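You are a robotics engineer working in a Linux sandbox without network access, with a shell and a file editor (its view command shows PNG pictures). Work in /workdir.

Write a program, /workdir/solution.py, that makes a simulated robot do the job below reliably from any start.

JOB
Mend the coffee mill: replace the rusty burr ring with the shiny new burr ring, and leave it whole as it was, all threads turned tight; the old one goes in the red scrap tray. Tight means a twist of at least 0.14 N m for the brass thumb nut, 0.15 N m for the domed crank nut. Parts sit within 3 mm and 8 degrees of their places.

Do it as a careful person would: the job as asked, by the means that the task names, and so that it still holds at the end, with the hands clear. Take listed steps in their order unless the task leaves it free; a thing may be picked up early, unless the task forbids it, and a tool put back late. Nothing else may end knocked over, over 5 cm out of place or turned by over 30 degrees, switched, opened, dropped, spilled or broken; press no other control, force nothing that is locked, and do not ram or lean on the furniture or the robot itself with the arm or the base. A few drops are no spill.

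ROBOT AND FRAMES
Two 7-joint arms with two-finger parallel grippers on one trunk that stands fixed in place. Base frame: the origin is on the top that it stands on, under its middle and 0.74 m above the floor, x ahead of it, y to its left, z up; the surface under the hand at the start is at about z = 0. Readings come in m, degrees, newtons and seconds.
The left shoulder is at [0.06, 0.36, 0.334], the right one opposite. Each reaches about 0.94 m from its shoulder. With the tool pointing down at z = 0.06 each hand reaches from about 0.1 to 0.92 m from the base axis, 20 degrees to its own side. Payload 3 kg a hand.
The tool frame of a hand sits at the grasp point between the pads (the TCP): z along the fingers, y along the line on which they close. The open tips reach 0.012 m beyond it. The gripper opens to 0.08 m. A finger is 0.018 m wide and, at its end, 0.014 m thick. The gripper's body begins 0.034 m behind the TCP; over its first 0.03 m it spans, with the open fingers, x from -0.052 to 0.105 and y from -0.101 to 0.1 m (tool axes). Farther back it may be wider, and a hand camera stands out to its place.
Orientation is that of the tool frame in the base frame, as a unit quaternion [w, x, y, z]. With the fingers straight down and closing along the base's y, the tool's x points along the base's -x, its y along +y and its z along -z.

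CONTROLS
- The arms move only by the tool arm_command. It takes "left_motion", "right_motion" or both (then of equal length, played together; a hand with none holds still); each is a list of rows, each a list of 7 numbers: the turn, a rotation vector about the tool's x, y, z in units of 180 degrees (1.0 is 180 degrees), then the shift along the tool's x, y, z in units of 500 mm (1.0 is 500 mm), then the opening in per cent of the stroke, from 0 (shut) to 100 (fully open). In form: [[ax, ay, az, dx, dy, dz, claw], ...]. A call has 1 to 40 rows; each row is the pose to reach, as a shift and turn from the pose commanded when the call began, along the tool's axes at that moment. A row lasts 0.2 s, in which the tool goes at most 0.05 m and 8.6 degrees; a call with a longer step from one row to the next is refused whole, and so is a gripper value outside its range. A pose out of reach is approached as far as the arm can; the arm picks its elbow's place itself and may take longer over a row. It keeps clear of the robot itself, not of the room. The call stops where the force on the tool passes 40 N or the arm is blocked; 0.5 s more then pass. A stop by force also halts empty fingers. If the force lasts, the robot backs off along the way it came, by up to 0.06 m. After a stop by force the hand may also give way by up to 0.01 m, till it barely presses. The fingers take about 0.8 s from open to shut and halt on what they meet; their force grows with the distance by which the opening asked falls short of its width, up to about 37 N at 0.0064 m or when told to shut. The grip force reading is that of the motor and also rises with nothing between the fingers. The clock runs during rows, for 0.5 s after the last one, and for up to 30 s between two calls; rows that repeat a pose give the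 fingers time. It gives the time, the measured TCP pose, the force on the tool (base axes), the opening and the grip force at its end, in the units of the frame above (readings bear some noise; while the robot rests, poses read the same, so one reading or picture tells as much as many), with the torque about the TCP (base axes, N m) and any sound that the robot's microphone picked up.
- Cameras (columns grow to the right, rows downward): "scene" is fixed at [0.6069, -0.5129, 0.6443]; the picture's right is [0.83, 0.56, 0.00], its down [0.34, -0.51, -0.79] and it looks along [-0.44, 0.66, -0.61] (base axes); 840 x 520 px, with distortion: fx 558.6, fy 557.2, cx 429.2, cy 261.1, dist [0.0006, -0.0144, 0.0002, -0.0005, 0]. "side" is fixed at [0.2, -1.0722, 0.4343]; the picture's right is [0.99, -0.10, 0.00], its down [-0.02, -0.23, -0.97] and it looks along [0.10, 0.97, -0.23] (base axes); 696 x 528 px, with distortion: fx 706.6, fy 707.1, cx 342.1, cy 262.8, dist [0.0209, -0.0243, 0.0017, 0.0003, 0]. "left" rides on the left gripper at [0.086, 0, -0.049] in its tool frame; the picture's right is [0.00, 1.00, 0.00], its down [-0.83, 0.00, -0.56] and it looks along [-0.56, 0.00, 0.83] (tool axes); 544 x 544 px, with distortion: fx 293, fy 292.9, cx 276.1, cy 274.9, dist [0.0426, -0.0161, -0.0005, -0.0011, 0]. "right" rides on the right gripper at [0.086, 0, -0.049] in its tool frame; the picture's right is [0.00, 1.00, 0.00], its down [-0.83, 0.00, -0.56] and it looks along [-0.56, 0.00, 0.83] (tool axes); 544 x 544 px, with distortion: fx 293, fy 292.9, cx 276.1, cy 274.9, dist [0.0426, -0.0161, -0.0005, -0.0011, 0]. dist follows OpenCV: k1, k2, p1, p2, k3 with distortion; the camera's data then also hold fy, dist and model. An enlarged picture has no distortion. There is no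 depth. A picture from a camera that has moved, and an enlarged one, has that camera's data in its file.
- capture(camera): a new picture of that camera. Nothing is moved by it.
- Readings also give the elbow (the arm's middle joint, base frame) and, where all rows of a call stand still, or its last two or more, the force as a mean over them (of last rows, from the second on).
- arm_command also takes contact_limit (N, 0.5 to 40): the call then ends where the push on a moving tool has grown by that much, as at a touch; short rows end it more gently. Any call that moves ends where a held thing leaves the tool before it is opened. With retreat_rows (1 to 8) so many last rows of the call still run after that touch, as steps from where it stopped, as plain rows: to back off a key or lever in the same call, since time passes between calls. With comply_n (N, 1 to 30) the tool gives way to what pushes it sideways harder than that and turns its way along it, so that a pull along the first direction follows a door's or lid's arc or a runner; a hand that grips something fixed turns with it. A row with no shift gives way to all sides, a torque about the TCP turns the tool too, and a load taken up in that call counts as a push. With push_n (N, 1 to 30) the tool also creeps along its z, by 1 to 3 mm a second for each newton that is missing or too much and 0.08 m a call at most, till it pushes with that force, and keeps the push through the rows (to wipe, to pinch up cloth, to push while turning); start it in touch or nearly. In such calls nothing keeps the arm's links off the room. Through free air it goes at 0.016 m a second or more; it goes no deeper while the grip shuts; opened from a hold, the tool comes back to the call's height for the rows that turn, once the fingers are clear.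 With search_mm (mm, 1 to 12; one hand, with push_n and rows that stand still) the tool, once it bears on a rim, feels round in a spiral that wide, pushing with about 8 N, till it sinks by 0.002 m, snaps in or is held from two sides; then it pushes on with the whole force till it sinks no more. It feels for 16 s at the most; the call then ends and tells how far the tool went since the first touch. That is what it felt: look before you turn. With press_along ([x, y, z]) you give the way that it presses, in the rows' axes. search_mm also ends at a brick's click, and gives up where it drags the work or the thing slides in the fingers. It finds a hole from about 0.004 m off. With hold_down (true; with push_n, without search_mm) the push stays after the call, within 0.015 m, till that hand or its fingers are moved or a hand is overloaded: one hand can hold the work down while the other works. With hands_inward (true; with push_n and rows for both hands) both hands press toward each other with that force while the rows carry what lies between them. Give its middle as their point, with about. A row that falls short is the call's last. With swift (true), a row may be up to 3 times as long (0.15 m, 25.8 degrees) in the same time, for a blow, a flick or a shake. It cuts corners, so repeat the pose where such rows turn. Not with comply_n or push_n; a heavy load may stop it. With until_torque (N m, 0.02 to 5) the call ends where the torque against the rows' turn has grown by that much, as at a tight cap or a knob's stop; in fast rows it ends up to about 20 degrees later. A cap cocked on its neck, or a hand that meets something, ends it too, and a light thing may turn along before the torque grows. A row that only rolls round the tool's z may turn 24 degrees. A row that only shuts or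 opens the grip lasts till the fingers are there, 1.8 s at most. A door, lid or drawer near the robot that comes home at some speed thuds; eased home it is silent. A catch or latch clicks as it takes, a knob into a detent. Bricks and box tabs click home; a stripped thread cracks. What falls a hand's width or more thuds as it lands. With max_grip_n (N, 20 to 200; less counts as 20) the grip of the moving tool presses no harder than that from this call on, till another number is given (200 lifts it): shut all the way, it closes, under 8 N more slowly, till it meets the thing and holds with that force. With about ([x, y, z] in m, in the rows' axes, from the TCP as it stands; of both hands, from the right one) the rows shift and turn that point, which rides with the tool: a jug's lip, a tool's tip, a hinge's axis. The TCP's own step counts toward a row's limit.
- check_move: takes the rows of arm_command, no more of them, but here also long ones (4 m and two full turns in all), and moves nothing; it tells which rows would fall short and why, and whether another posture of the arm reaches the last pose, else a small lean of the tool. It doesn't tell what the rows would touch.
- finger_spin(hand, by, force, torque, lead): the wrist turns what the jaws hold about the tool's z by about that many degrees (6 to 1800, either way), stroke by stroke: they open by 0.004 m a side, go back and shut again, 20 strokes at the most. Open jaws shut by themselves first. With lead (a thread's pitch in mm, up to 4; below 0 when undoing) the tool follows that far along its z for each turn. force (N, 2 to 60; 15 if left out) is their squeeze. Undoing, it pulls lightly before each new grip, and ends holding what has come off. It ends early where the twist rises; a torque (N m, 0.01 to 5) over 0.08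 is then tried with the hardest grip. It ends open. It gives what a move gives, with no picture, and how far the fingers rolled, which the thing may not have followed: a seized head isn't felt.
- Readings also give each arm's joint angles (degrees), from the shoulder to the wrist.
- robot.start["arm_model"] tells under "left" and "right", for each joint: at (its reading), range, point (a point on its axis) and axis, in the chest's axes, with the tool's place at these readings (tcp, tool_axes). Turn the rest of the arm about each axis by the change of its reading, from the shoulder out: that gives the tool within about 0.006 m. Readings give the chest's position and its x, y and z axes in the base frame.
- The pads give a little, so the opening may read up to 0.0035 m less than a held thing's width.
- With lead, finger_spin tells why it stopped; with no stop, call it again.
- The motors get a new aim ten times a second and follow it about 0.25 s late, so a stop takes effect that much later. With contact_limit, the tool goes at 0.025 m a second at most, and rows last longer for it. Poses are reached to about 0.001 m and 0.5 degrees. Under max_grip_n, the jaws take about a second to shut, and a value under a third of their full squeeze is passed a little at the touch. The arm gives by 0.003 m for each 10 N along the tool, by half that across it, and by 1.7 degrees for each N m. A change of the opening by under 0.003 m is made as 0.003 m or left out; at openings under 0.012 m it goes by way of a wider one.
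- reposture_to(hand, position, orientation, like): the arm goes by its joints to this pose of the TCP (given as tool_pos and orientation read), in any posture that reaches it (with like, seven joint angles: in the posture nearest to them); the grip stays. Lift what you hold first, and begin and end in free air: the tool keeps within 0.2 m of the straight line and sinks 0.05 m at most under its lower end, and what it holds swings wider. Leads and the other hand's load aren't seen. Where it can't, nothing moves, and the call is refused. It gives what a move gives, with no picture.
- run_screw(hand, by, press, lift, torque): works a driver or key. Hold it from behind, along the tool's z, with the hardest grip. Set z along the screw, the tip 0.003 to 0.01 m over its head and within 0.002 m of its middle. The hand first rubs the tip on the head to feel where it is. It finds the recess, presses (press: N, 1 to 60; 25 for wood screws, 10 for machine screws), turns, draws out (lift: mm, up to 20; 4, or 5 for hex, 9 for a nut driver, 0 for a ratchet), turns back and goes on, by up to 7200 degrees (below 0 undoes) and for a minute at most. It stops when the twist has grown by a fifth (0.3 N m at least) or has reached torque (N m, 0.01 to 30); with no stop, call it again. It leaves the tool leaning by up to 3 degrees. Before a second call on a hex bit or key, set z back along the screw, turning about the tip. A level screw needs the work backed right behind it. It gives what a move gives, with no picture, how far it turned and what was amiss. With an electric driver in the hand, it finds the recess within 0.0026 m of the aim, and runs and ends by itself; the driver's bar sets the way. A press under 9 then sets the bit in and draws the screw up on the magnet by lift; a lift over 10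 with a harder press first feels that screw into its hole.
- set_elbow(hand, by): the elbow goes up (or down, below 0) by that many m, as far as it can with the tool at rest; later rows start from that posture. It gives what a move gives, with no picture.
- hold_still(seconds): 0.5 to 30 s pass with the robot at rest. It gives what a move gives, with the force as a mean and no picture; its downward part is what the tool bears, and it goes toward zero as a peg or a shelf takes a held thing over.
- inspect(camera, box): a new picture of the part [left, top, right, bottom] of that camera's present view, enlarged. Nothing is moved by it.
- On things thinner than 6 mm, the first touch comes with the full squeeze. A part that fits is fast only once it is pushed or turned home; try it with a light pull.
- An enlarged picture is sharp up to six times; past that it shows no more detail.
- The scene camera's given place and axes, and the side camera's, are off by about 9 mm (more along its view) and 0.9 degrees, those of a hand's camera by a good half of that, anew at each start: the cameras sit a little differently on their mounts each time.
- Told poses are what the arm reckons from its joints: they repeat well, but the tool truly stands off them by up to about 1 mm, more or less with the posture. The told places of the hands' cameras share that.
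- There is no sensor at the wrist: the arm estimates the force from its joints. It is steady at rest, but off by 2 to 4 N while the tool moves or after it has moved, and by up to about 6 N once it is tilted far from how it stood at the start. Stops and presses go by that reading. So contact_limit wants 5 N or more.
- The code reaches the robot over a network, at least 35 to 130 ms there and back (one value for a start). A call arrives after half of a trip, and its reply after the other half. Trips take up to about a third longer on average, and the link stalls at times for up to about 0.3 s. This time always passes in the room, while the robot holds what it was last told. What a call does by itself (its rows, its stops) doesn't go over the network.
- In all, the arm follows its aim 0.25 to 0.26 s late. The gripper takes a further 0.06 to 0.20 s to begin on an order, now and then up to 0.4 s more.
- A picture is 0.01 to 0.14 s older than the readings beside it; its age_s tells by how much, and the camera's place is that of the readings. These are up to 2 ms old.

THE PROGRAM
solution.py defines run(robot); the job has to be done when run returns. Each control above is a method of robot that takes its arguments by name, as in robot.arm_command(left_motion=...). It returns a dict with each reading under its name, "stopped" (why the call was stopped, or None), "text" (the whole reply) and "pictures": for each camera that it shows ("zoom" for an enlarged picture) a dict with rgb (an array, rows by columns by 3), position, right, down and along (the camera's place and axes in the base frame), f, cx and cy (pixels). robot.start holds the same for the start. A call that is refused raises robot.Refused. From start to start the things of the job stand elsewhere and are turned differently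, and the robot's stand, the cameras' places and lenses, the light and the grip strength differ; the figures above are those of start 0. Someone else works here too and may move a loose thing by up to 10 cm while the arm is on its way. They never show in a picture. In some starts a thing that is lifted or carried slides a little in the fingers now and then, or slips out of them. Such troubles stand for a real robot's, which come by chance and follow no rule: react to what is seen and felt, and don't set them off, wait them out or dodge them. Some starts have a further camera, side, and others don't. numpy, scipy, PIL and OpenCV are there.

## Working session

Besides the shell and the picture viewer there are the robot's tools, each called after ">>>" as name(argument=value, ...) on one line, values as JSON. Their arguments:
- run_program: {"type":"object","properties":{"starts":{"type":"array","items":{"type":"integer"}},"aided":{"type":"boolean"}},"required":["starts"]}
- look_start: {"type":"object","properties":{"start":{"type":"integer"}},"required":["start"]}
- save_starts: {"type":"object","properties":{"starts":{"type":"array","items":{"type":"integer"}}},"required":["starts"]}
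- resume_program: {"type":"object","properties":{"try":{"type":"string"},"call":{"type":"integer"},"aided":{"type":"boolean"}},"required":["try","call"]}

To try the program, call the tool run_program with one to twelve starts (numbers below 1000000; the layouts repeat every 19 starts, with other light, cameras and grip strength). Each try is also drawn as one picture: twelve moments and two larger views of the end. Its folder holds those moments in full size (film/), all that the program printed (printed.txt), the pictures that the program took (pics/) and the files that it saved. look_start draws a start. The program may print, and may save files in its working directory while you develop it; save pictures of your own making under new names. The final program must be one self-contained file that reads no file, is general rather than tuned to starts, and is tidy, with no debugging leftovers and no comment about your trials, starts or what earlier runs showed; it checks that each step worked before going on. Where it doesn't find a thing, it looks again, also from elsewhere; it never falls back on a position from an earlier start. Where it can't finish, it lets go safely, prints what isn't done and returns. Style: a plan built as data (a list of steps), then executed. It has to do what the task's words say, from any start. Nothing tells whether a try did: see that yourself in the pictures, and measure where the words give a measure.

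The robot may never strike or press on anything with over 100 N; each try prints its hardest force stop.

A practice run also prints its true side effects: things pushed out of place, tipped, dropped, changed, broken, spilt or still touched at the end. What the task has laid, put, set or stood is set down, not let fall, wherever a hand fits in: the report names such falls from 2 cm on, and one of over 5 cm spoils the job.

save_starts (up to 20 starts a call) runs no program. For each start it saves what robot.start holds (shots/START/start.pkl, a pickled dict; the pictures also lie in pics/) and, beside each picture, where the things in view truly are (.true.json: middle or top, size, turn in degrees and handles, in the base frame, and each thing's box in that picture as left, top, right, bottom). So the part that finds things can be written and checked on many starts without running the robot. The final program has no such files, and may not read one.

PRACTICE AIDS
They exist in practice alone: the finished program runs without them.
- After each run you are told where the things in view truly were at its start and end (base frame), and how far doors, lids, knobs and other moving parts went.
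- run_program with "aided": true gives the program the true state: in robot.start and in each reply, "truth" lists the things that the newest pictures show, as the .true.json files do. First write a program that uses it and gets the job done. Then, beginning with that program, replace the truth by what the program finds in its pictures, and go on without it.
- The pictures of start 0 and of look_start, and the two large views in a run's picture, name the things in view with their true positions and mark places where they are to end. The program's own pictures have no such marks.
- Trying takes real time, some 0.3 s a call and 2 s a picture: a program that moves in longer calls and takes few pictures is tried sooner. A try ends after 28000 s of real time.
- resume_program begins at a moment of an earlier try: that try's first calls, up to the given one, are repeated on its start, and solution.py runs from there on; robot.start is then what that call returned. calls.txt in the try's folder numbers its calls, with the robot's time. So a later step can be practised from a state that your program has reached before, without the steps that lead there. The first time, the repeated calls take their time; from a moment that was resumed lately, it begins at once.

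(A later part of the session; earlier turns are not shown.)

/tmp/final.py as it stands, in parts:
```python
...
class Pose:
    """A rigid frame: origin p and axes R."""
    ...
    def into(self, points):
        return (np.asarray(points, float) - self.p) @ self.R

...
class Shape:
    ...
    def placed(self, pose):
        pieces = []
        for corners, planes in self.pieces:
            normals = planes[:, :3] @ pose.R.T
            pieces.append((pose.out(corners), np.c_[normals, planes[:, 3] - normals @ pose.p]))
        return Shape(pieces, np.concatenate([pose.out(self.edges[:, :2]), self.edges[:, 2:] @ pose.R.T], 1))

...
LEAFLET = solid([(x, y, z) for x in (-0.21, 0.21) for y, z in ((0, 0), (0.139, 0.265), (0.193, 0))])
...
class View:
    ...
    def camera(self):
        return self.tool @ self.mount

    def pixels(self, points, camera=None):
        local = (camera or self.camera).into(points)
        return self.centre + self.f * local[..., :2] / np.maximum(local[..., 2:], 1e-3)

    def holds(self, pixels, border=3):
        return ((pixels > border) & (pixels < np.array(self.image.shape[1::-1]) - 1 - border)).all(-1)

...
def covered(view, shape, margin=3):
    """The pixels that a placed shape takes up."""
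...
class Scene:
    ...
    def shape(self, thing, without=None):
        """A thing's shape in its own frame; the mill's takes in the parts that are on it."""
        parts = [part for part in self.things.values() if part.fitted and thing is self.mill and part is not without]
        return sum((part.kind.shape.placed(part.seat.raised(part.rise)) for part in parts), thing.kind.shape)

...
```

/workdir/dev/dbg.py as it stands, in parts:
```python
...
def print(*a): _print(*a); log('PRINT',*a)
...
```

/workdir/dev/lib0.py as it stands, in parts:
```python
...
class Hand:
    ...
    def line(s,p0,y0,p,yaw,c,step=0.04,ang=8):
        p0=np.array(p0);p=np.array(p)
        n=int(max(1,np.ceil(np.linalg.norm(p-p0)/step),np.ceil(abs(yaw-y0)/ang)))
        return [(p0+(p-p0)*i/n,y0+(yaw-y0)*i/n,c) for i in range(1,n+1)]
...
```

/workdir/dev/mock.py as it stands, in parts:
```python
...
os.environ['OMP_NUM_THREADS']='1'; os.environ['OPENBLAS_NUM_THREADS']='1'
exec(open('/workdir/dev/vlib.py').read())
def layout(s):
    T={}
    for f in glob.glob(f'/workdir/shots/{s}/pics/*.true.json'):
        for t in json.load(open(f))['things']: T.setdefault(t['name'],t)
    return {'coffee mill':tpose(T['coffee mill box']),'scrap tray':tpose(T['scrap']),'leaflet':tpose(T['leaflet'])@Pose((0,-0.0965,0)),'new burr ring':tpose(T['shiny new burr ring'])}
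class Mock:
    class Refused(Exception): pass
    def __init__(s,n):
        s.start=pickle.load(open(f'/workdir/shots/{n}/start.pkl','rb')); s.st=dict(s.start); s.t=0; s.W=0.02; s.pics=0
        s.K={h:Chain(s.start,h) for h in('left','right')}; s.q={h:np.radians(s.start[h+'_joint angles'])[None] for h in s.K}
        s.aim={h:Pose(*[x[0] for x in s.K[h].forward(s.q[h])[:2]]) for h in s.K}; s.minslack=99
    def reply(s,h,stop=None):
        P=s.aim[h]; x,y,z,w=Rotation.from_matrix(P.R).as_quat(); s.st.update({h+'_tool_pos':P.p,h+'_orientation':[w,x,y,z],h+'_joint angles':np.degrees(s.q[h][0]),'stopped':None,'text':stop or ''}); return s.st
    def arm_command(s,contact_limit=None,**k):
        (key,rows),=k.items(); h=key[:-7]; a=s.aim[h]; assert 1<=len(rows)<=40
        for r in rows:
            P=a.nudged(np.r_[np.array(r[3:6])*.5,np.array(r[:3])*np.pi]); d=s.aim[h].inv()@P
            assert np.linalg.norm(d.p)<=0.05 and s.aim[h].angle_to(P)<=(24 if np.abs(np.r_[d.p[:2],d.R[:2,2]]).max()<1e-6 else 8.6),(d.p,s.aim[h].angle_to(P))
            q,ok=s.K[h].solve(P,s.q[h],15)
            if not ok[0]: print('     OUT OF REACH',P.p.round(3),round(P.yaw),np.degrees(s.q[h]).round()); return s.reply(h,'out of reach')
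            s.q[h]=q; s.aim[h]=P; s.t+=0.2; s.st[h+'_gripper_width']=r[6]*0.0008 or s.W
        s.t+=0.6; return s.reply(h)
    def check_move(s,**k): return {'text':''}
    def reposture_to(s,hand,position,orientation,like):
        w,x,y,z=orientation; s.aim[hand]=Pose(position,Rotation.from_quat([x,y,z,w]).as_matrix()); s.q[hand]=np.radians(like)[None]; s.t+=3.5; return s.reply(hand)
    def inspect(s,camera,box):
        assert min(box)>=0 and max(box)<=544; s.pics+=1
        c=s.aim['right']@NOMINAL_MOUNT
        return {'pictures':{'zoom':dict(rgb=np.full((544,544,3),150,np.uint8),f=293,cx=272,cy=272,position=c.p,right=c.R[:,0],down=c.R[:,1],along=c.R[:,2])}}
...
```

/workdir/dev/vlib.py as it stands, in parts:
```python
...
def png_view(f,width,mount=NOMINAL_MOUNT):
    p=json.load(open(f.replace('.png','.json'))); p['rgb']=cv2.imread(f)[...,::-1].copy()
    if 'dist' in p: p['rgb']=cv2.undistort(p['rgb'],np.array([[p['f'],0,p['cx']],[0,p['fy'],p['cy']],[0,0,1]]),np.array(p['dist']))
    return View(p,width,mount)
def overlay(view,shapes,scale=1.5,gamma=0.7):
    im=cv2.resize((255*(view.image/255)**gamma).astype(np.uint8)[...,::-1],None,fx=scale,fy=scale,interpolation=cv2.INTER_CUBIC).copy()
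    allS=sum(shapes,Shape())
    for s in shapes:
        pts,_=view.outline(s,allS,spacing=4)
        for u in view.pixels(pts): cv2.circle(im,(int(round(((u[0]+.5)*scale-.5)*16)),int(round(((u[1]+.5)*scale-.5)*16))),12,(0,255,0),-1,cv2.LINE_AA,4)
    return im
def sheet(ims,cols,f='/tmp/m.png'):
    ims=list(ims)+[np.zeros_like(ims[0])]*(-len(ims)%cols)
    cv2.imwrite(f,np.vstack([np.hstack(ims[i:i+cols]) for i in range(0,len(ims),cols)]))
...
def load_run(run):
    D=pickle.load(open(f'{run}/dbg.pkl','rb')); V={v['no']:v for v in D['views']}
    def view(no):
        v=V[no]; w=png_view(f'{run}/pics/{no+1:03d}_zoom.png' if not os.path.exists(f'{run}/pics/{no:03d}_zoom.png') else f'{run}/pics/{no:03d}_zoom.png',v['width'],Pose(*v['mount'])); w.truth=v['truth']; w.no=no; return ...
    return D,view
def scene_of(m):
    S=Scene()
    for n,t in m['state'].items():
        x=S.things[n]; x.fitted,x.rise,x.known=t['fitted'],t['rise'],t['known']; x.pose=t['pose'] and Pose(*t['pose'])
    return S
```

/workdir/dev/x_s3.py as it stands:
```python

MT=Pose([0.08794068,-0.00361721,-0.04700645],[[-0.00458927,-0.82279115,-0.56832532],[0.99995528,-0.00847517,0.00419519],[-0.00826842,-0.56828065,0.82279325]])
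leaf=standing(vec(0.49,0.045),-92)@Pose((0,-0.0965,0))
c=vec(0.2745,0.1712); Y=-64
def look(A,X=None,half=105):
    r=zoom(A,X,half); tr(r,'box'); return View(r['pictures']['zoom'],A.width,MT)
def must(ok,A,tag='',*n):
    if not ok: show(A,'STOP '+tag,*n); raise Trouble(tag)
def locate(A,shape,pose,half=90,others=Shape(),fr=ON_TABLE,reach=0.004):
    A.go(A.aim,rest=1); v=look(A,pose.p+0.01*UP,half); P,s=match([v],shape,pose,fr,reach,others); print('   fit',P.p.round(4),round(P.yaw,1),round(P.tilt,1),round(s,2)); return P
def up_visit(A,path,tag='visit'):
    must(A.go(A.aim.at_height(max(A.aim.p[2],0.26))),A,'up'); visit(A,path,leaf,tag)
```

```bash
cd /workdir; python3 - <<'E'
s=open('dev/vlib.py').read()
s=s.replace("""v=V[no]; w=png_view(f'{run}/pics/{no+1:03d}_zoom.png' if not os.path.exists(f'{run}/pics/{no:03d}_zoom.png') else f'{run}/pics/{no:03d}_zoom.png',""","""v=V[no]; w=png_view(sorted(glob.glob(f'{run}/pics/*_zoom.png'),key=lambda f:int(f.split('/')[-1].split('_')[0]))[list(V).index(no)],""")
open('dev/vlib.py','w').write(s)
E
python3 - <<'E'
import cv2,numpy as np,glob
ims=[cv2.resize(cv2.imread(f),(640,480)) for f in ['/workdir/runs/030_start3/pics/000_side.png','/workdir/runs/030_start3/pics/000_scene.png']+sorted(glob.glob('/workdir/runs/030_start3/film/*'))[-2:]]
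cv2.imwrite('/tmp/m.png',np.vstack([np.hstack(ims[:2]),np.hstack(ims[2:])]))
E
ls runs/030_start3/film
```

```text
00_0s.png
01_24s.png
02_69s.png
03_106s.png
04_137s.png
05_190s.png
06_269s.png
07_379s.png
08_471s.png
09_582s.png
10_811s.png
11_898s.png
```

View /tmp/m.png

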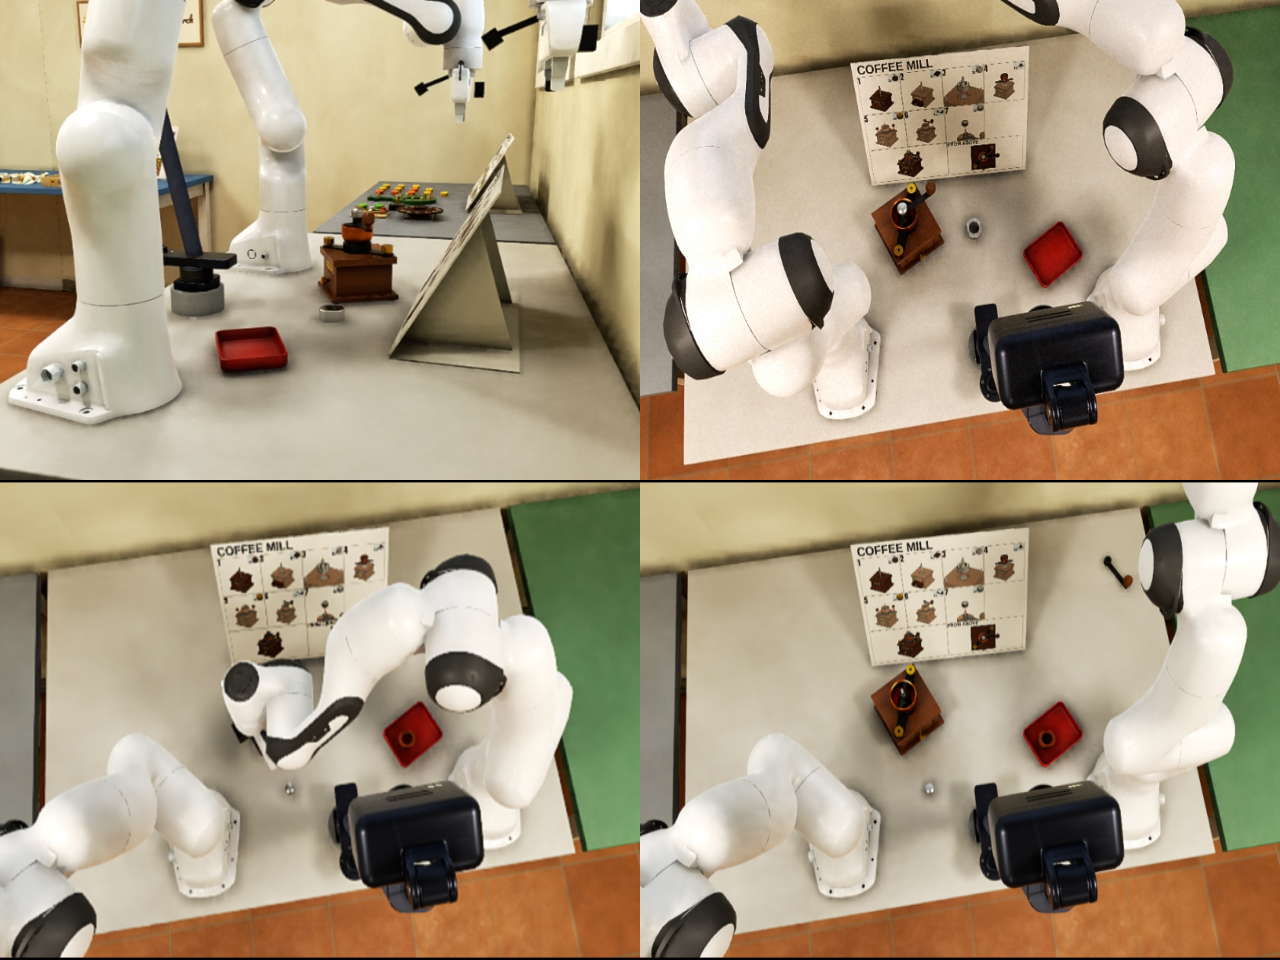

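```bash
cd /workdir; cat > /tmp/wall.py <<'E'
exec(open('/workdir/dev/mock.py').read().split("class Mock")[0])
ims=[]
for s in range(19):
    X,Y=np.meshgrid(np.arange(1.0,-0.15,-0.005),np.arange(0.7,-0.7,-0.005),indexing='ij'); P=np.stack([X,Y,0*X],-1)
    acc=np.zeros(X.shape+(3,),np.uint8)
    for cam in ('scene','left','right'):
        v=png_view(f'/workdir/shots/{s}/pics/000_{cam}.png',0.08); px=v.pixels(P).astype(np.float32)
        im=cv2.remap(v.image.astype(np.uint8)[...,::-1],px,None,cv2.INTER_LINEAR); ok=v.holds(px)&(v.camera.into(P)[...,2]>0.05)
        if cam!='scene': ok&=~(cv2.remap(covered(v,v.fingers,8).astype(np.uint8),px,None,cv2.INTER_NEAREST)>0)&(px[...,1]<420)
        acc[ok]=im[ok]
    L=layout(s); c=LEAFLET.placed(L['leaflet']).corners
    for x in (0.6,0.7,0.8,0.9): cv2.line(acc,(0,int((1-x)/0.005)),(12,int((1-x)/0.005)),(255,0,0)); cv2.line(acc,(268,int((1-x)/0.005)),(280,int((1-x)/0.005)),(255,0,0))
    cv2.line(acc,(0,int((1-c[:,0].max())/0.005)),(280,int((1-c[:,0].max())/0.005)),(0,255,0))
    cv2.putText(acc,f'{s} {c[:,0].max():.2f}',(5,222),0,0.6,(0,0,255),2); ims.append(acc)
sheet(ims,5)
E
python3 /tmp/wall.py
```

```text
(no output)
```

View /tmp/m.png

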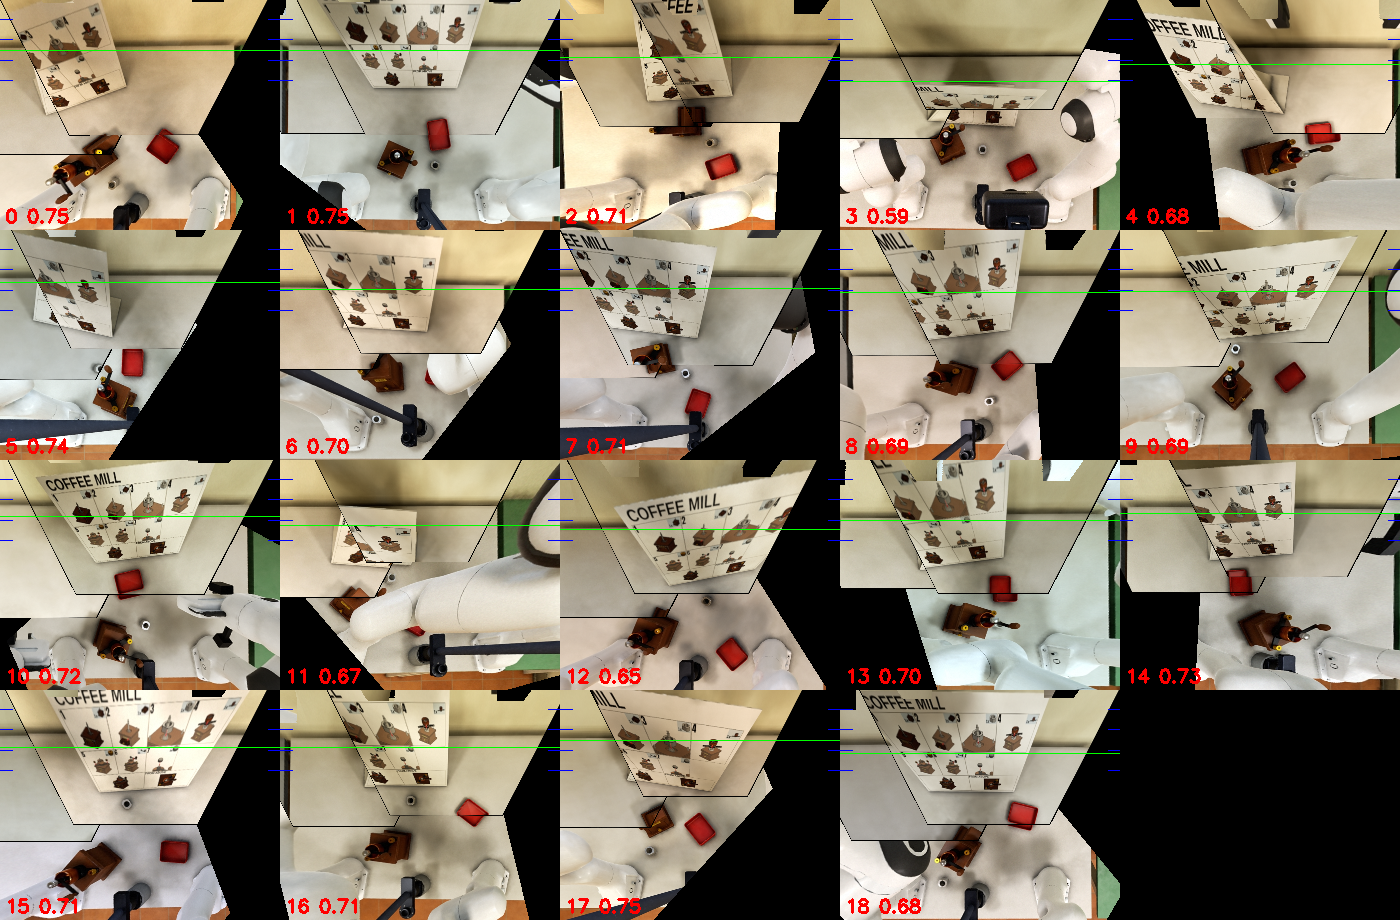

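```bash
cd /workdir; cat > /tmp/v1.py <<'E'
exec(open('/workdir/dev/vlib.py').read())
ims=[]
for run,want in (('030_start3',427),('030_start2',None),('030_start1',541),('030_start4',None)):
    D,view=load_run('runs/'+run)
    ms=[m for m in D['matches'] if m['kind']=='best' and m['support']<0.43 and (want is None or want in m['views'])]
    m=ms[0]; S=scene_of(m); t=S.things[m['name']]; print(run,m['name'],m['views'],m['support'])
    for no in m['views']:
        v=view(no); ims.append(overlay(v,[S.shape(t).placed(Pose(*m['pose']))],0.8))
sheet(ims,4)
E
python3 /tmp/v1.py
```

```text
030_start3 crank [425, 427] 0.4
030_start2 hopper [264, 266] 0.05
030_start1 coffee mill [539, 541] 0.34
030_start4 coffee mill [18] 0.37
```

View /tmp/m.png

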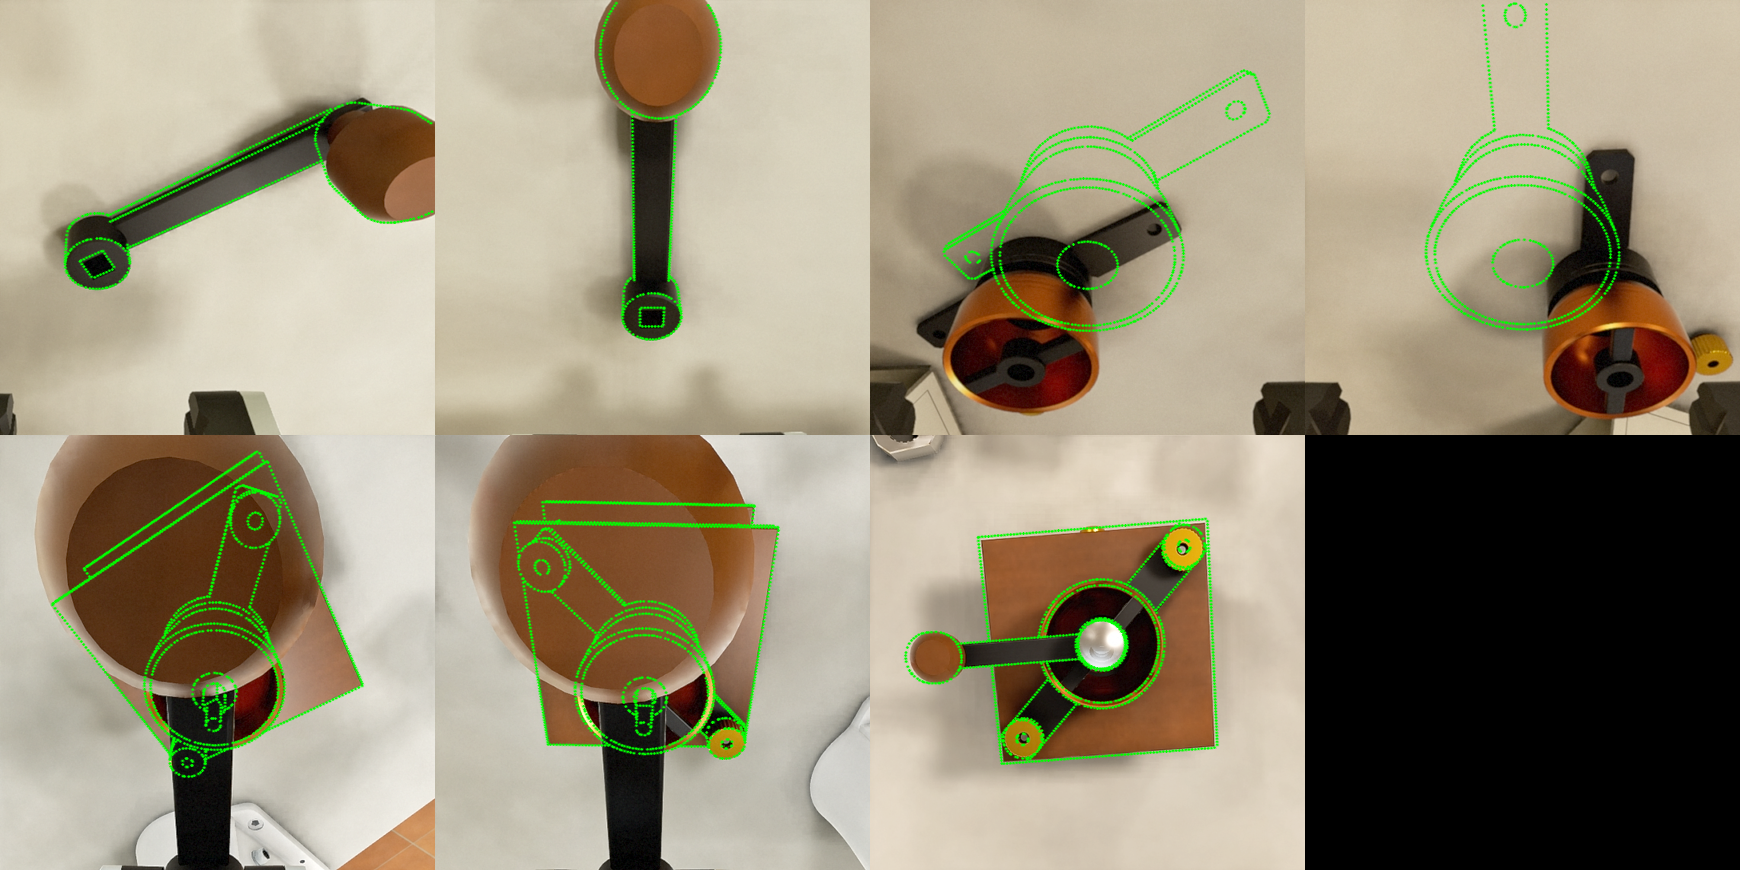

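```bash
cd /workdir; grep -v '^        T' runs/030_start8/log.txt | sed -n '/STEP lay_aside/,$p' | cut -c1-260 | sed -n '18,42p'; echo; grep -v '^        T' runs/030_start4/log.txt | sed -n '/STEP refit new/,$p' | cut -c1-260 | head -12; grep "guesses leaflet" runs/030_start8/log.txt
```

```text
    #55 t97.2 arm34 p[0.2589, 0.1049, 0.1785] F[2.4, 0.2, 1.0] Tz0.07 w0.0231 J[-68, -9, 135, 136, 11, 38, -60]  
    #56 t106.2 arm34 p[0.2586, 0.1051, 0.1794] F[2.3, 2.5, -0.7] Tz0.13 w0.023 J[-68, -9, 135, 136, 10, 38, -60]  
    #57 t115.2 arm34 p[0.2583, 0.1048, 0.1799] F[0.6, -0.7, 0.9] Tz-0.09 w0.0228 J[-69, -9, 136, 136, 10, 38, -60]  
    #58 t117.1 arm7 p[0.2583, 0.1048, 0.1838] F[1.2, 0.4, 0.8] Tz-0.11 w0.0228 J[-69, -8, 136, 136, 9, 39, -59]  
    #59 t118.1 arm2 p[0.2584, 0.1049, 0.1804] F[0.9, 0.4, 1.5] Tz-0.09 w0.0228 J[-69, -9, 136, 136, 10, 38, -60]  
  =seen_in_fingers  domed nut [-0.4 -0.  -0.7][ 0.1  0.1 -0.1] ([60], 0.79) inside [-0.2 -0.  13.4]
    #61 t120.5 arm9 p[0.2581, 0.1051, 0.1956] F[1.5, -0.4, -2.8] Tz-0.05 w0.0228 J[-68, -6, 135, 135, 7, 40, -58]  
    #62 t122.6 arm7 p[0.2586, 0.1054, 0.2024] F[-0.5, -0.1, -0.2] Tz-0.18 w0.0228 J[-51, -8, 118, 135, 11, 42, 106]  
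  park  
  travel  merit 1.95 to (0.4118,0.0159,0.2600|-150.0,180.0) end (0.4118,0.0159,0.0164|-150.0,180.0) q[ 43.  -1.   3. 130.   0.  50.  17.]
    #63 t123.8 arm2 p[0.2592, 0.1058, 0.2601] F[-0.7, 0.1, -0.9] Tz-0.15 w0.0228 J[-46, 5, 113, 132, -6, 50, 118]  
  REFUSED reposture_to it found no way there; nothing moved
  REFUSED reposture_to it found no way there; nothing moved
  travel  merit 1.90 to (0.0761,0.1478,0.2600|-60.0,180.0) end (0.0761,0.1478,0.0164|-60.0,180.0) q[ 60.  -2.  28. 132.   1.  50. -33.]
  REFUSED reposture_to it found no way there; nothing moved
  REFUSED reposture_to it found no way there; nothing moved
  travel  merit 1.85 to (0.3998,-0.0321,0.2600|-150.0,180.0) end (0.3998,-0.0321,0.0164|-150.0,180.0) q[ 47.  -7.  -3. 139.  -1.  49.  14.]
  REFUSED reposture_to it found no way there; nothing moved
  REFUSED reposture_to it found no way there; nothing moved
  travel  merit 1.64 to (0.4001,-0.0322,0.2600|-60.0,180.0) end (0.4001,-0.0322,0.0164|-60.0,180.0) q[ 43.  -7.   1. 139.   0.  49. -76.]
  REFUSED reposture_to it found no way there; nothing moved
  REFUSED reposture_to it found no way there; nothing moved
  travel  merit 1.66 to (0.0761,0.1482,0.2600|60.0,180.0) end (0.0761,0.1482,0.0164|60.0,180.0) q[  66.   -2.   22.  132.    1.   50. -152.]
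  REFUSED reposture_to it found no way there; nothing moved
  REFUSED reposture_to it found no way there; nothing moved

STEP refit new burr ring call 251 t503.1
  pick_up new burr ring 
PRINT fit the new burr ring: the hand finds no way there
  recover  
    #252 t504.8 arm1 p[0.3362, -0.2852, 0.0872] F[0.5, -0.9, -1.5] Tz-0.1 w0.0587 J[11, 13, 0, 146, 8, 66, 4]  
    #253 t508.9 arm18 p[0.3363, -0.2854, 0.2601] F[-1.2, -1.3, -1.1] Tz-0.14 w0.0587 J[10, -10, 0, 142, 7, 93, 8]  
STEP refit new burr ring call 253 t508.9
  pick_up new burr ring 
PRINT fit the new burr ring: the hand finds no way there
  recover  
    #254 t510.4 arm1 p[0.3363, -0.2854, 0.26] F[-1.1, -1.2, -1.0] Tz-0.13 w0.0677 J[10, -10, 0, 142, 7, 93, 8]  
    #255 t511.1 arm1 p[0.3363, -0.2854, 0.26] F[-1.2, -1.3, -1.0] Tz-0.14 w0.0677 J[10, -10, 0, 142, 7, 93, 8]  
  =guesses leaflet ['(0.4760,0.0600,0.0000|-81.0,0.0)', '(0.6320,-0.0200,0.0000|27.0,0.0)', '(0.5960,0.1520,0.0000|171.0,0.0)']
  =guesses leaflet ['(0.4760,0.0600,0.0000|-81.0,0.0)']
  =guesses leaflet ['(0.4720,0.0600,0.0000|-81.0,0.0)']
```

```bash
cd /workdir; sed -n '/screw_down second/,/confirm/p' runs/030_start1/log.txt | sed -e 's/ J\[.*//' -e 's/(\[0.23[0-9], 0.06[0-9], 0.103\], [0-9.-]*, 0), //' -e 's/hopper\[[^]]*\][^]]*\]//' -e 's/new\[[^]]*\][^]]*\]//' | cut -c1-150 | tail -88
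```

```text
    #472 t888.9 arm33 p[0.1871, 0.192, 0.1185] F[1.6, 1.9, -1.8] Tz0.04 w0.0208
        T  thumb[([0.186, 0.191, 0.107], -96.0, 0)]
    #473 t898.7 arm33 p[0.1865, 0.1917, 0.1178] F[3.5, 3.2, 0.6] Tz0.12 w0.021
        T thumb[([0.186, 0.191, 0.107], -23.0, 0)]
    #474 t908.6 arm33 p[0.1869, 0.192, 0.117] F[2.5, 3.3, -2.3] Tz0.06 w0.0206
        T thumb[([0.186, 0.191, 0.106], 50.0, 0)]
    #475 t918.2 arm33 p[0.1868, 0.1921, 0.116] F[1.2, 2.6, -0.6] Tz0.0 w0.021
        T thumb[([0.186, 0.191, 0.105], 124.0, 0)]
    #476 t927.9 arm33 p[0.186, 0.1915, 0.1154] F[0.4, -0.3, -3.1] Tz0.04 w0.0208
        T box[([0.211, 0.128, 0.087], -113.0, 0)] thumb[([0.186, 0.191, 0.104], -164.0, 0)]
    #477 t938.4 arm33 p[0.1862, 0.1916, 0.1143] F[0.3, -1.1, -1.1] Tz0.14 w0.021
        T  thumb[([0.186, 0.191, 0.103], -89.0, 0)]
    #478 t942.5 arm12 p[0.1856, 0.1914, 0.1156] F[0.3, -1.6, -1.6] Tz0.14 w0.0208
        T  thumb[([0.185, 0.191, 0.103], -139.0, 0)]
    #479 t944.4 arm1 p[0.1856, 0.1915, 0.1146] F[0.1, -0.9, -1.9] Tz0.1 w0.0296
  =twist second thumb nut 48 -> 0.020
    #480 t947.7 arm11 p[0.1857, 0.1913, 0.1143] F[0.2, -0.2, -1.1] Tz0.02 w0.021
        T thumb[([0.185, 0.191, 0.103], 173.0, 0)]
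    #481 t948.7 arm1 p[0.1857, 0.1914, 0.1143] F[0.0, 0.1, -1.1] Tz0.04 w0.03
  =twist second thumb nut 48 -> -0.010
    #482 t952.0 arm11 p[0.1854, 0.1914, 0.1139] F[0.6, -0.2, -1.4] Tz0.04 w0.0208
        T thumb[([0.185, 0.191, 0.103], 125.0, 0)]
    #483 t953.5 arm1 p[0.1854, 0.1914, 0.1138] F[0.3, 0.2, -1.5] Tz0.05 w0.0296
  =twist second thumb nut 48 -> -0.005
    #484 t956.8 arm11 p[0.1854, 0.1914, 0.1139] F[-1.1, -0.5, -2.1] Tz0.17 w0.0208
        T thumb[([0.185, 0.191, 0.103], 95.0, 0)]
    #485 t957.7 arm1 p[0.1853, 0.1914, 0.1139] F[-1.5, -1.0, -2.1] Tz0.06 w0.0296
  =twist second thumb nut 48 -> 0.083
    #486 t961.1 arm11 p[0.1853, 0.1913, 0.1143] F[0.2, -1.5, -2.6] Tz0.19 w0.021
        T thumb[([0.185, 0.191, 0.103], 88.0, 0)]
    #487 t962.5 arm1 p[0.1853, 0.1914, 0.1143] F[0.2, -1.0, -2.8] Tz0.07 w0.0298
  =twist second thumb nut 48 -> 0.060
    #488 t965.9 arm11 p[0.1853, 0.1914, 0.1138] F[-0.2, 0.5, -1.9] Tz0.18 w0.021
        T thumb[([0.185, 0.191, 0.103], 87.0, 0)]
    #489 t966.8 arm1 p[0.1853, 0.1915, 0.1138] F[0.4, 0.2, -1.8] Tz0.04 w0.0298
  =twist second thumb nut 48 -> 0.098
    #490 t970.2 arm11 p[0.1854, 0.1911, 0.1143] F[1.1, -2.2, 0.1] Tz0.06 w0.0208
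        T 
    #491 t971.6 arm1 p[0.1854, 0.1911, 0.1142] F[1.6, 0.3, -2.0] Tz-0.01 w0.0296
  =twist second thumb nut 24 -> 0.066
    #492 t974.8 arm10 p[0.1853, 0.191, 0.1139] F[-1.5, 0.0, -0.8] Tz0.11 w0.021
    #493 t976.2 arm1 p[0.1862, 0.1914, 0.1142] F[0.7, 0.9, -1.2] Tz0.05 w0.03
  =twist second thumb nut 48 -> 0.030
    #494 t979.6 arm11 p[0.1855, 0.1912, 0.1138] F[-0.4, -0.9, -1.2] Tz0.11 w0.021
    #495 t980.5 arm1 p[0.1859, 0.1912, 0.1139] F[0.3, 0.6, -1.3] Tz0.04 w0.03
  =twist second thumb nut 48 -> 0.203
    #496 t984.1 arm11 p[0.1858, 0.191, 0.1141] F[0.0, -1.4, -0.8] Tz0.01 w0.0208
        T thumb[([0.185, 0.191, 0.103], 86.0, 0)]
    #497 t985.5 arm1 p[0.1858, 0.191, 0.1141] F[0.3, 0.1, -1.3] Tz0.02 w0.0296
  =twist second thumb nut 24 -> -0.005
    #498 t988.6 arm10 p[0.1854, 0.191, 0.1144] F[0.6, 1.1, -0.4] Tz0.14 w0.021
    #499 t989.6 arm1 p[0.1853, 0.1911, 0.1143] F[-0.1, 1.0, -0.5] Tz0.06 w0.03
  =twist second thumb nut 48 -> 0.189
    #500 t993.0 arm11 p[0.1859, 0.1908, 0.1139] F[0.8, 1.8, -1.4] Tz0.11 w0.0208
    #501 t994.4 arm1 p[0.1865, 0.1917, 0.1137] F[1.6, -0.8, -2.4] Tz0.09 w0.0296
  =twist second thumb nut 24 -> 0.010
    #502 t997.7 arm10 p[0.1854, 0.1911, 0.1138] F[0.5, -1.2, -0.9] Tz0.1 w0.021
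        T box[([0.21, 0.128, 0.087], -113.0, 0)] 
    #503 t998.7 arm1 p[0.186, 0.1918, 0.1141] F[1.4, -1.9, -0.3] Tz-0.05 w0.03
  =twist second thumb nut 48 -> 0.075
    #504 t1002.0 arm11 p[0.1855, 0.1913, 0.1143] F[-0.1, 1.1, -1.1] Tz0.19 w0.021
        T box[([0.21, 0.129, 0.087], -113.0, 0)] thumb[([0.185, 0.192, 0.103], 85.0, 0)]
    #505 t1003.0 arm1 p[0.1859, 0.1912, 0.1143] F[-0.4, 1.8, -1.3] Tz0.08 w0.03
  =twist second thumb nut 48 -> 0.251
    #506 t1006.3 arm11 p[0.1858, 0.191, 0.1141] F[0.3, 1.8, -0.5] Tz0.07 w0.0208
        T box[([0.21, 0.128, 0.087], -113.0, 0)] thumb[([0.185, 0.192, 0.103], 85.0, 0)]
    #507 t1007.7 arm1 p[0.1858, 0.191, 0.1141] F[-0.2, 0.6, -0.5] Tz0.01 w0.0296
  =twist second thumb nut 24 -> 0.074
    #508 t1010.8 arm10 p[0.1853, 0.1911, 0.1138] F[-0.9, -0.1, -1.9] Tz0.23 w0.021
        T box[([0.21, 0.129, 0.087], -113.0, 0)]
    #509 t1011.8 arm1 p[0.1857, 0.1917, 0.114] F[-0.1, 1.2, -0.9] Tz0.06 w0.03
  =twist second thumb nut 48 -> 0.085
    #510 t1015.1 arm11 p[0.1853, 0.1911, 0.1138] F[-0.2, -1.9, -0.4] Tz0.1 w0.021
        T thumb[([0.185, 0.192, 0.103], 84.0, 0)]
    #511 t1016.3 arm1 p[0.1855, 0.1913, 0.1139] F[0.4, -0.6, -0.9] Tz0.01 w0.03
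  =twist second thumb nut 48 -> 0.045
    #512 t1019.6 arm11 p[0.185, 0.1914, 0.1142] F[-3.9, -1.2, 0.1] Tz0.24 w0.021
        T box[([0.21, 0.128, 0.087], -113.0, 0)] thumb[([0.185, 0.191, 0.103], 84.0, 0)]
    #513 t1021.0 arm1 p[0.1851, 0.1914, 0.1142] F[0.1, 0.4, -0.9] Tz0.07 w0.03
  =twist second thumb nut 48 -> 0.132
    #514 t1024.3 arm11 p[0.1853, 0.1911, 0.1138] F[-0.1, -1.9, -1.5] Tz0.13 w0.021
    #515 t1025.3 arm1 p[0.1853, 0.1913, 0.1136] F[0.2, -0.5, -2.3] Tz0.0 w0.0298
  =twist second thumb nut 24 -> 0.234
    #516 t1026.2 arm2 p[0.1862, 0.1913, 0.1135] F[1.0, 0.1, -0.8] Tz-0.08 w0.0298
    #517 t1027.6 arm4 p[0.1859, 0.1911, 0.2603] F[-0.8, 0.2, -0.6] Tz-0.08 w0.0298
    #518 t1028.7 arm3 p[0.2128, 0.1283, 0.2606] F[0.3, 0.6, 0.0] Tz0.05 w0.0298
  =best_match coffee mill (0.2111,0.1291,0.0000|-112.9,0.0) ([519], 0.76) was (0.2126,0.1284,0.0000|-112.8,0.0)
  =confirm second thumb nut [ 0.1 -0.1  0.4][-0.1 -0.  -0. ] ([519], 0.82)
```

```bash
cd /workdir; grep -l "finger_spin\|until_torque\|search_mm" runs/*/solution.py | sed 's/_start.*//' | uniq; grep -h "finger_spin\|until_torque\|search_mm" runs/*/solution.py | sort | uniq -c | cut -c1-200 | head -20; cat dev/x_lib.py | head -60; cat dev/mkx.sh
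```

```text
runs/003
runs/004
runs/008
runs/009
runs/010
runs/011
runs/012
runs/013
runs/014
runs/023
runs/025
runs/026
      1         A.note(robot.finger_spin(hand='right',by=by,force=20,torque=0.22,lead=1)); A.aim=A.pose
      2         ok=A.go(tool(c+z1*UP,220-167),0.0,angle=23.9 if i<8 else 12,until_torque=0.15); T1=A.torque[2]; F=A.force.copy(); n1=st(A); e=wrap(A.pose.yaw-(220-167)); msg=extra(A.reply)[:150]
      7         s.last=s.r.finger_spin(hand=s.h,**k); s.sync(); s.claw=s.last[s.h+'_gripper_width']/0.0008; s.show('spin'); print(extra(s.last))
      1     r=b.call('finger_spin',hand=h,by=-180,force=30,lead=-1.0,torque=0.5); b.show(h,r); print(extra(r))
      1     r=b.call('finger_spin',hand=h,by=-1800,force=20,lead=-1.0) if r0 else None
      2     r=b.call('finger_spin',hand=h,by=-1800,force=20,lead=-1.0); b.show(h,r); print(extra(r))

# ---- experiment helpers
import json,builtins,traceback,time,pickle
def print(*a):
    with open('log.txt','a') as f: builtins.print(*a,file=f)
def run(robot):
    try: main(robot)
    except Exception: print(traceback.format_exc()[-900:]); builtins.print('EXC')
MODEL={'arm_model': {'left': {'at': [-18.2, -23.7, -0.48, 140.03, -0.21, 63.66, -18.55], 'range': [[-164.0, 164.0], [-99.0, 99.0], [-164.0, 164.0], [6.0, 174.0], [-164.0, 164.0], [-33.0, 179.0], [-209.0, 119.0]], 'point': [[0.06, 0.36, 0.0], [0.06, 0.36, 0.0], [-0.0607, 0.3203, 0.2894], [0.0109, 0.3446, 0.3225], [0.3718, 0.4659, 0.2262], [0.3718, 0.4659, 0.2262], [0.4552, 0.4939, 0.1192]], 'axis': [[0.0, 0.0, -1.0], [-0.3123, 0.95, 0.0], [0.3818, 0.1255, -0.9157], [-0.3195, 0.9476, -0.0033], [-0.8497, -0.285, 0.4436], [-0.318, 0.9481, -0.0001], [-0.0002, 0.0, 1.0]], 'tcp': [0.4553, 0.4939, 0.0192], 'tool_axes': [[-1.0, 0.0001, -0.0002], [0.0001, 1.0, 0.0], [0.0002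, 0.0, -1.0]]}, 'right': {'at': [25.69, 13.66, 5.26, 88.35, -1.26, 78.06, 31.08], 'range': [[-164.0, 164.0], [-99.0, 99.0], [-164.0, 164.0], [6.0, 174.0], [-164.0, 164.0], [-33.0, 179.0], [-209.0, 119.0]], 'point': [[0.06, -0.36, 0.0], [0.06, -0.36, 0.0], [0.1273, -0.3276, 0.3071], [0.1959, -0.2862, 0.2877], [0.5333, -0.0851, 0.2888], [0.5333, -0.0851, 0.2888], [0.6086, -0.0397, 0.1818]], 'axis': [[0.0, 0.0, 1.0], [-0.4336, 0.9011, 0.0], [0.2128, 0.1024, 0.9717], [-0.5121, 0.8587, 0.0217], [0.8379, 0.5049, -0.2072], [-0.5161, 0.8565, 0.0001], [-0.0003, 0.0, -1.0]], 'tcp': [0.6086, -0.0397, 0.0818], 'tool_axes': [[-1.0, 0.0002, 0.0003], [0.0002, 1.0, 0.0], [-0.0003, 0.0, -1.0]]}}, 'chest axes': [[1.0, 0.0, 0.0], [0.0, 1.0, 0.0], [0.0, 0.0, 1.0]], 'chest position': [0.0001, 0.0004, 0.3341]}
class Resumed:
    def __init__(s,robot):
        s._r=robot; s.start=dict(robot.start if 'right_tool_pos' in robot.start else robot.hold_still(seconds=0.5))
        if 'arm_model' not in s.start: s.start.update(MODEL)
        s.Refused=robot.Refused
    def __getattr__(s,n): return getattr(s._r,n)
def extra(r):
    return ' | '.join(l for l in r['text'].split('\n') if not l.startswith(('left_','right_','chest','time','head','stops so far'))).split('joints allow')[0]
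def show(A,tag='',*names):
    e=np.degrees(rotvec(A.pose.R@A.aim.R.T))
    print(f"{tag} t{A.reply['time']} p{A.pose.p.round(4)} err{((A.pose.p-A.aim.p)*1000).round(1)} {e.round(1)} F{A.force} T{A.torque} w{A.width} J{np.degrees(A.joints).round().astype(int).tolist()}",A.reply['stopped'] or '',extra(A.reply)[:300])
    tr(A.reply,*names)
def tr(r,*names):
    for x in r.get('truth',[]):
        if any(n in x['name'] for n in names): print('   T',x['name'],x.get('centre'),x.get('yaw'),x.get('tilt'),x.get('foot_top_z'))
def zoom(A,X=None,half=105):
    if X is None: u=(276,410)
    else:
        d=A.pose.into(X)-[0.086,0,-0.049]; z=d@[-0.5639,0,0.8259]
        u=(276+293*d[1]/z,275+293*(d@[-0.8259,0,-0.5639])/z)
    u=np.clip(u,half,544-half)
    return A.robot.inspect(camera=A.side,box=[int(u[0]-half),int(u[1]-half),int(u[0]+half),int(u[1]+half)])
def best_posture(K,path,leaf,width=0.04,other=(0.06,0.36,0.334)):
    other=np.array(other)
    Q,ok=K.solve(path[0],K.seeds(path[0]),40); Q=Q[ok]
    if not len(Q): return None
    Q0=Q.copy(); slack=np.full(len(Q),999.); clear=np.full(len(Q),1.)
    hb,hr=hand_balls(width)
    for g in path:
        Q,ok=K.solve(g,Q,10); slack=np.minimum(slack,np.where(ok,K.slack(Q),-1))
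        B=K.balls(Q); 
        d=np.minimum.reduce([trunk_distance(B),pedestal_distance(B,other),leaflet_distance(B,leaf),B[...,2]])-LINK_RADII
        d2=pedestal_distance(B[:,5:],K.shoulder)-LINK_RADII[5:]
        P=g.out(hb); h=(np.minimum.reduce([trunk_distance(P),pedestal_distance(P,other),pedestal_distance(P,K.shoulder),leaflet_distance(P,leaf)])-hr).min()
        clear=np.minimum(clear,np.minimum(np.minimum(d.min(1),d2.min(1)),h))
    sc=np.minimum(slack/15,1)*1+np.minimum(clear/0.04,1)-0.002*np.abs(np.degrees(Q0[:,2]))-0.001*np.abs(np.degrees(Q0[:,4]))-5*(slack<1)-5*(clear<0)
    i=sc.argmax(); return Q0[i],round(slack[i]),round(clear[i]*1000)
def visit(A,path,leaf,tag='visit'):
    q,s,c=best_posture(A.chain,path,leaf); A.swing(path[0],q); show(A,f'{tag} slack{s} clear{c} q{np.degrees(q).round()}')
    print('   reaches',A.reaches(path[1:]))
#!/bin/bash
# experiment build: mkx.sh main.py
cd /workdir; (cat dev/a1_frames.py dev/a2_shapes.py dev/a3_sight.py; sed -n '/^class Chain/,$p' dev/p1_geom.py; cat dev/p2_arm.py dev/x_lib.py dev/x_s3.py "$1") > solution.py; python3 -m py_compile solution.py
```

```bash
cd /workdir; for r in 003 004 008 009 010 011 012 013 014 023 025 026; do for d in runs/${r}_*; do echo "== $d"; cat $d/log.txt $d/printed.txt 2>/dev/null | grep -i "stroke\|rolled\|twist\|spiral" | cut -c1-260 | head -3; done; done 2>&1 | head -50
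```

```text
== runs/003_start3
fingers rolled: -180.0 | strokes: 2
fingers rolled: -950.0 | strokes: 6
== runs/004_start3
fingers rolled: -900.0 | strokes: 6
== runs/008_start3
strokes t16.5 p[0.2751 0.1699 0.1752] err[ 0.1 -0.1  0.2] [ 0.1  0.2 -0.7] yaw10 F[-1.2, -2.1, 0.9] T[0.1, -0.24, -0.14] w0.03 0.0 J[48, 17, 21, 122, -9, 42, 64]  
strokes t26.1 p[0.2748 0.1702 0.1766] err[-0.2  0.2  0.6] [ 0.2  0.1 -0.2] yaw10 F[0.8, -4.8, 0.0] T[0.44, 0.13, 0.08] w0.03 0.1 J[48, 17, 20, 122, -8, 42, 64]  
strokes t35.6 p[0.2746 0.1706 0.1767] err[-0.4  0.6 -0.3] [ 0.1  0.  -0.4] yaw10 F[0.8, -0.7, 1.2] T[-0.05, 0.06, -0.03] w0.03 0.0 J[49, 17, 20, 122, -8, 42, 64]  
== runs/009_start3
== runs/010_start3
== runs/011_start3
== runs/012_start3
strokes t119.5 p[0.2114 0.1924 0.116 ] err[0.7 0.3 0.2] [ 0.2  0.1 -0.4] yaw113 F[2.4, -0.4, 0.2] T[-0.14, 0.18, -0.1] w0.0288 0.1 J[74, 23, 1, 123, 0, 34, -38]  
strokes t128.6 p[0.2109 0.1919 0.1165] err[ 0.2 -0.2 -0.1] [-0.1  0.1 -0.2] yaw113 F[-1.9, -0.5, 0.9] T[-0.01, -0.25, -0.15] w0.0293 0.0 J[72, 23, 3, 123, -2, 35, -37]  
strokes t138.0 p[0.2106 0.1922 0.1176] err[-0.1  0.1  0.2] [-0.   0.2 -0.3] yaw113 F[1.8, -2.8, 0.3] T[0.17, 0.04, -0.07] w0.0288 0.1 J[72, 23, 2, 123, -1, 35, -37]  
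== runs/013_start3
== runs/014_start3
strokes t120.3 p[0.2105 0.1922 0.1159] err[-0.1  0.6  0.2] [ 0.3 -0.1 -0.4] yaw113 F[0.0, -3.2, 0.3] T[0.27, -0.09, -0.06] w0.03 0.0 J[57, 24, 17, 123, -12, 35, -30]  
strokes t129.8 p[0.2105 0.1921 0.1162] err[-0.1  0.5 -0.3] [ 0.3 -0.1 -0.6] yaw113 F[0.3, 0.0, 1.2] T[-0.11, -0.08, 0.0] w0.0302 0.0 J[57, 24, 18, 123, -12, 35, -29]  
strokes t139.4 p[0.2103 0.1919 0.1181] err[-0.3  0.3  0.8] [ 0.2 -0.4 -0.6] yaw113 F[-0.1, -0.6, -0.1] T[-0.06, -0.02, -0.08] w0.0301 0.0 J[57, 24, 18, 123, -13, 35, -29]  
== runs/023_start3
spin 40 yaw-11.3 t609.4 p[0.2101 0.1929 0.1132] err[0. 0. 0.] [0. 0. 0.] F[ 0.1 -0.2  2.1] T[-0.18 -0.09 -0.03] w0.033 J[54, 25, 20, 122, -14, 35, -84]  fingers rolled: 40.0 | strokes: 1
fingers rolled: 40.0 | strokes: 1 [('coffee', [0.273, 0.171, 0.087], -64.0), ('brass ', [0.209, 0.193, 0.103], 128.0)]
spin 90 yaw-61.8 t618.0 p[0.2097 0.192  0.1146] err[0. 0. 0.] [0. 0. 0.] F[ 1.3 -1.7  0.3] T[-0.01 -0.11 -0.12] w0.0339 J[54, 24, 20, 123, -14, 35, -34]  fingers rolled: 90.0 | strokes: 2
== runs/025_start3
== runs/026_start3
```

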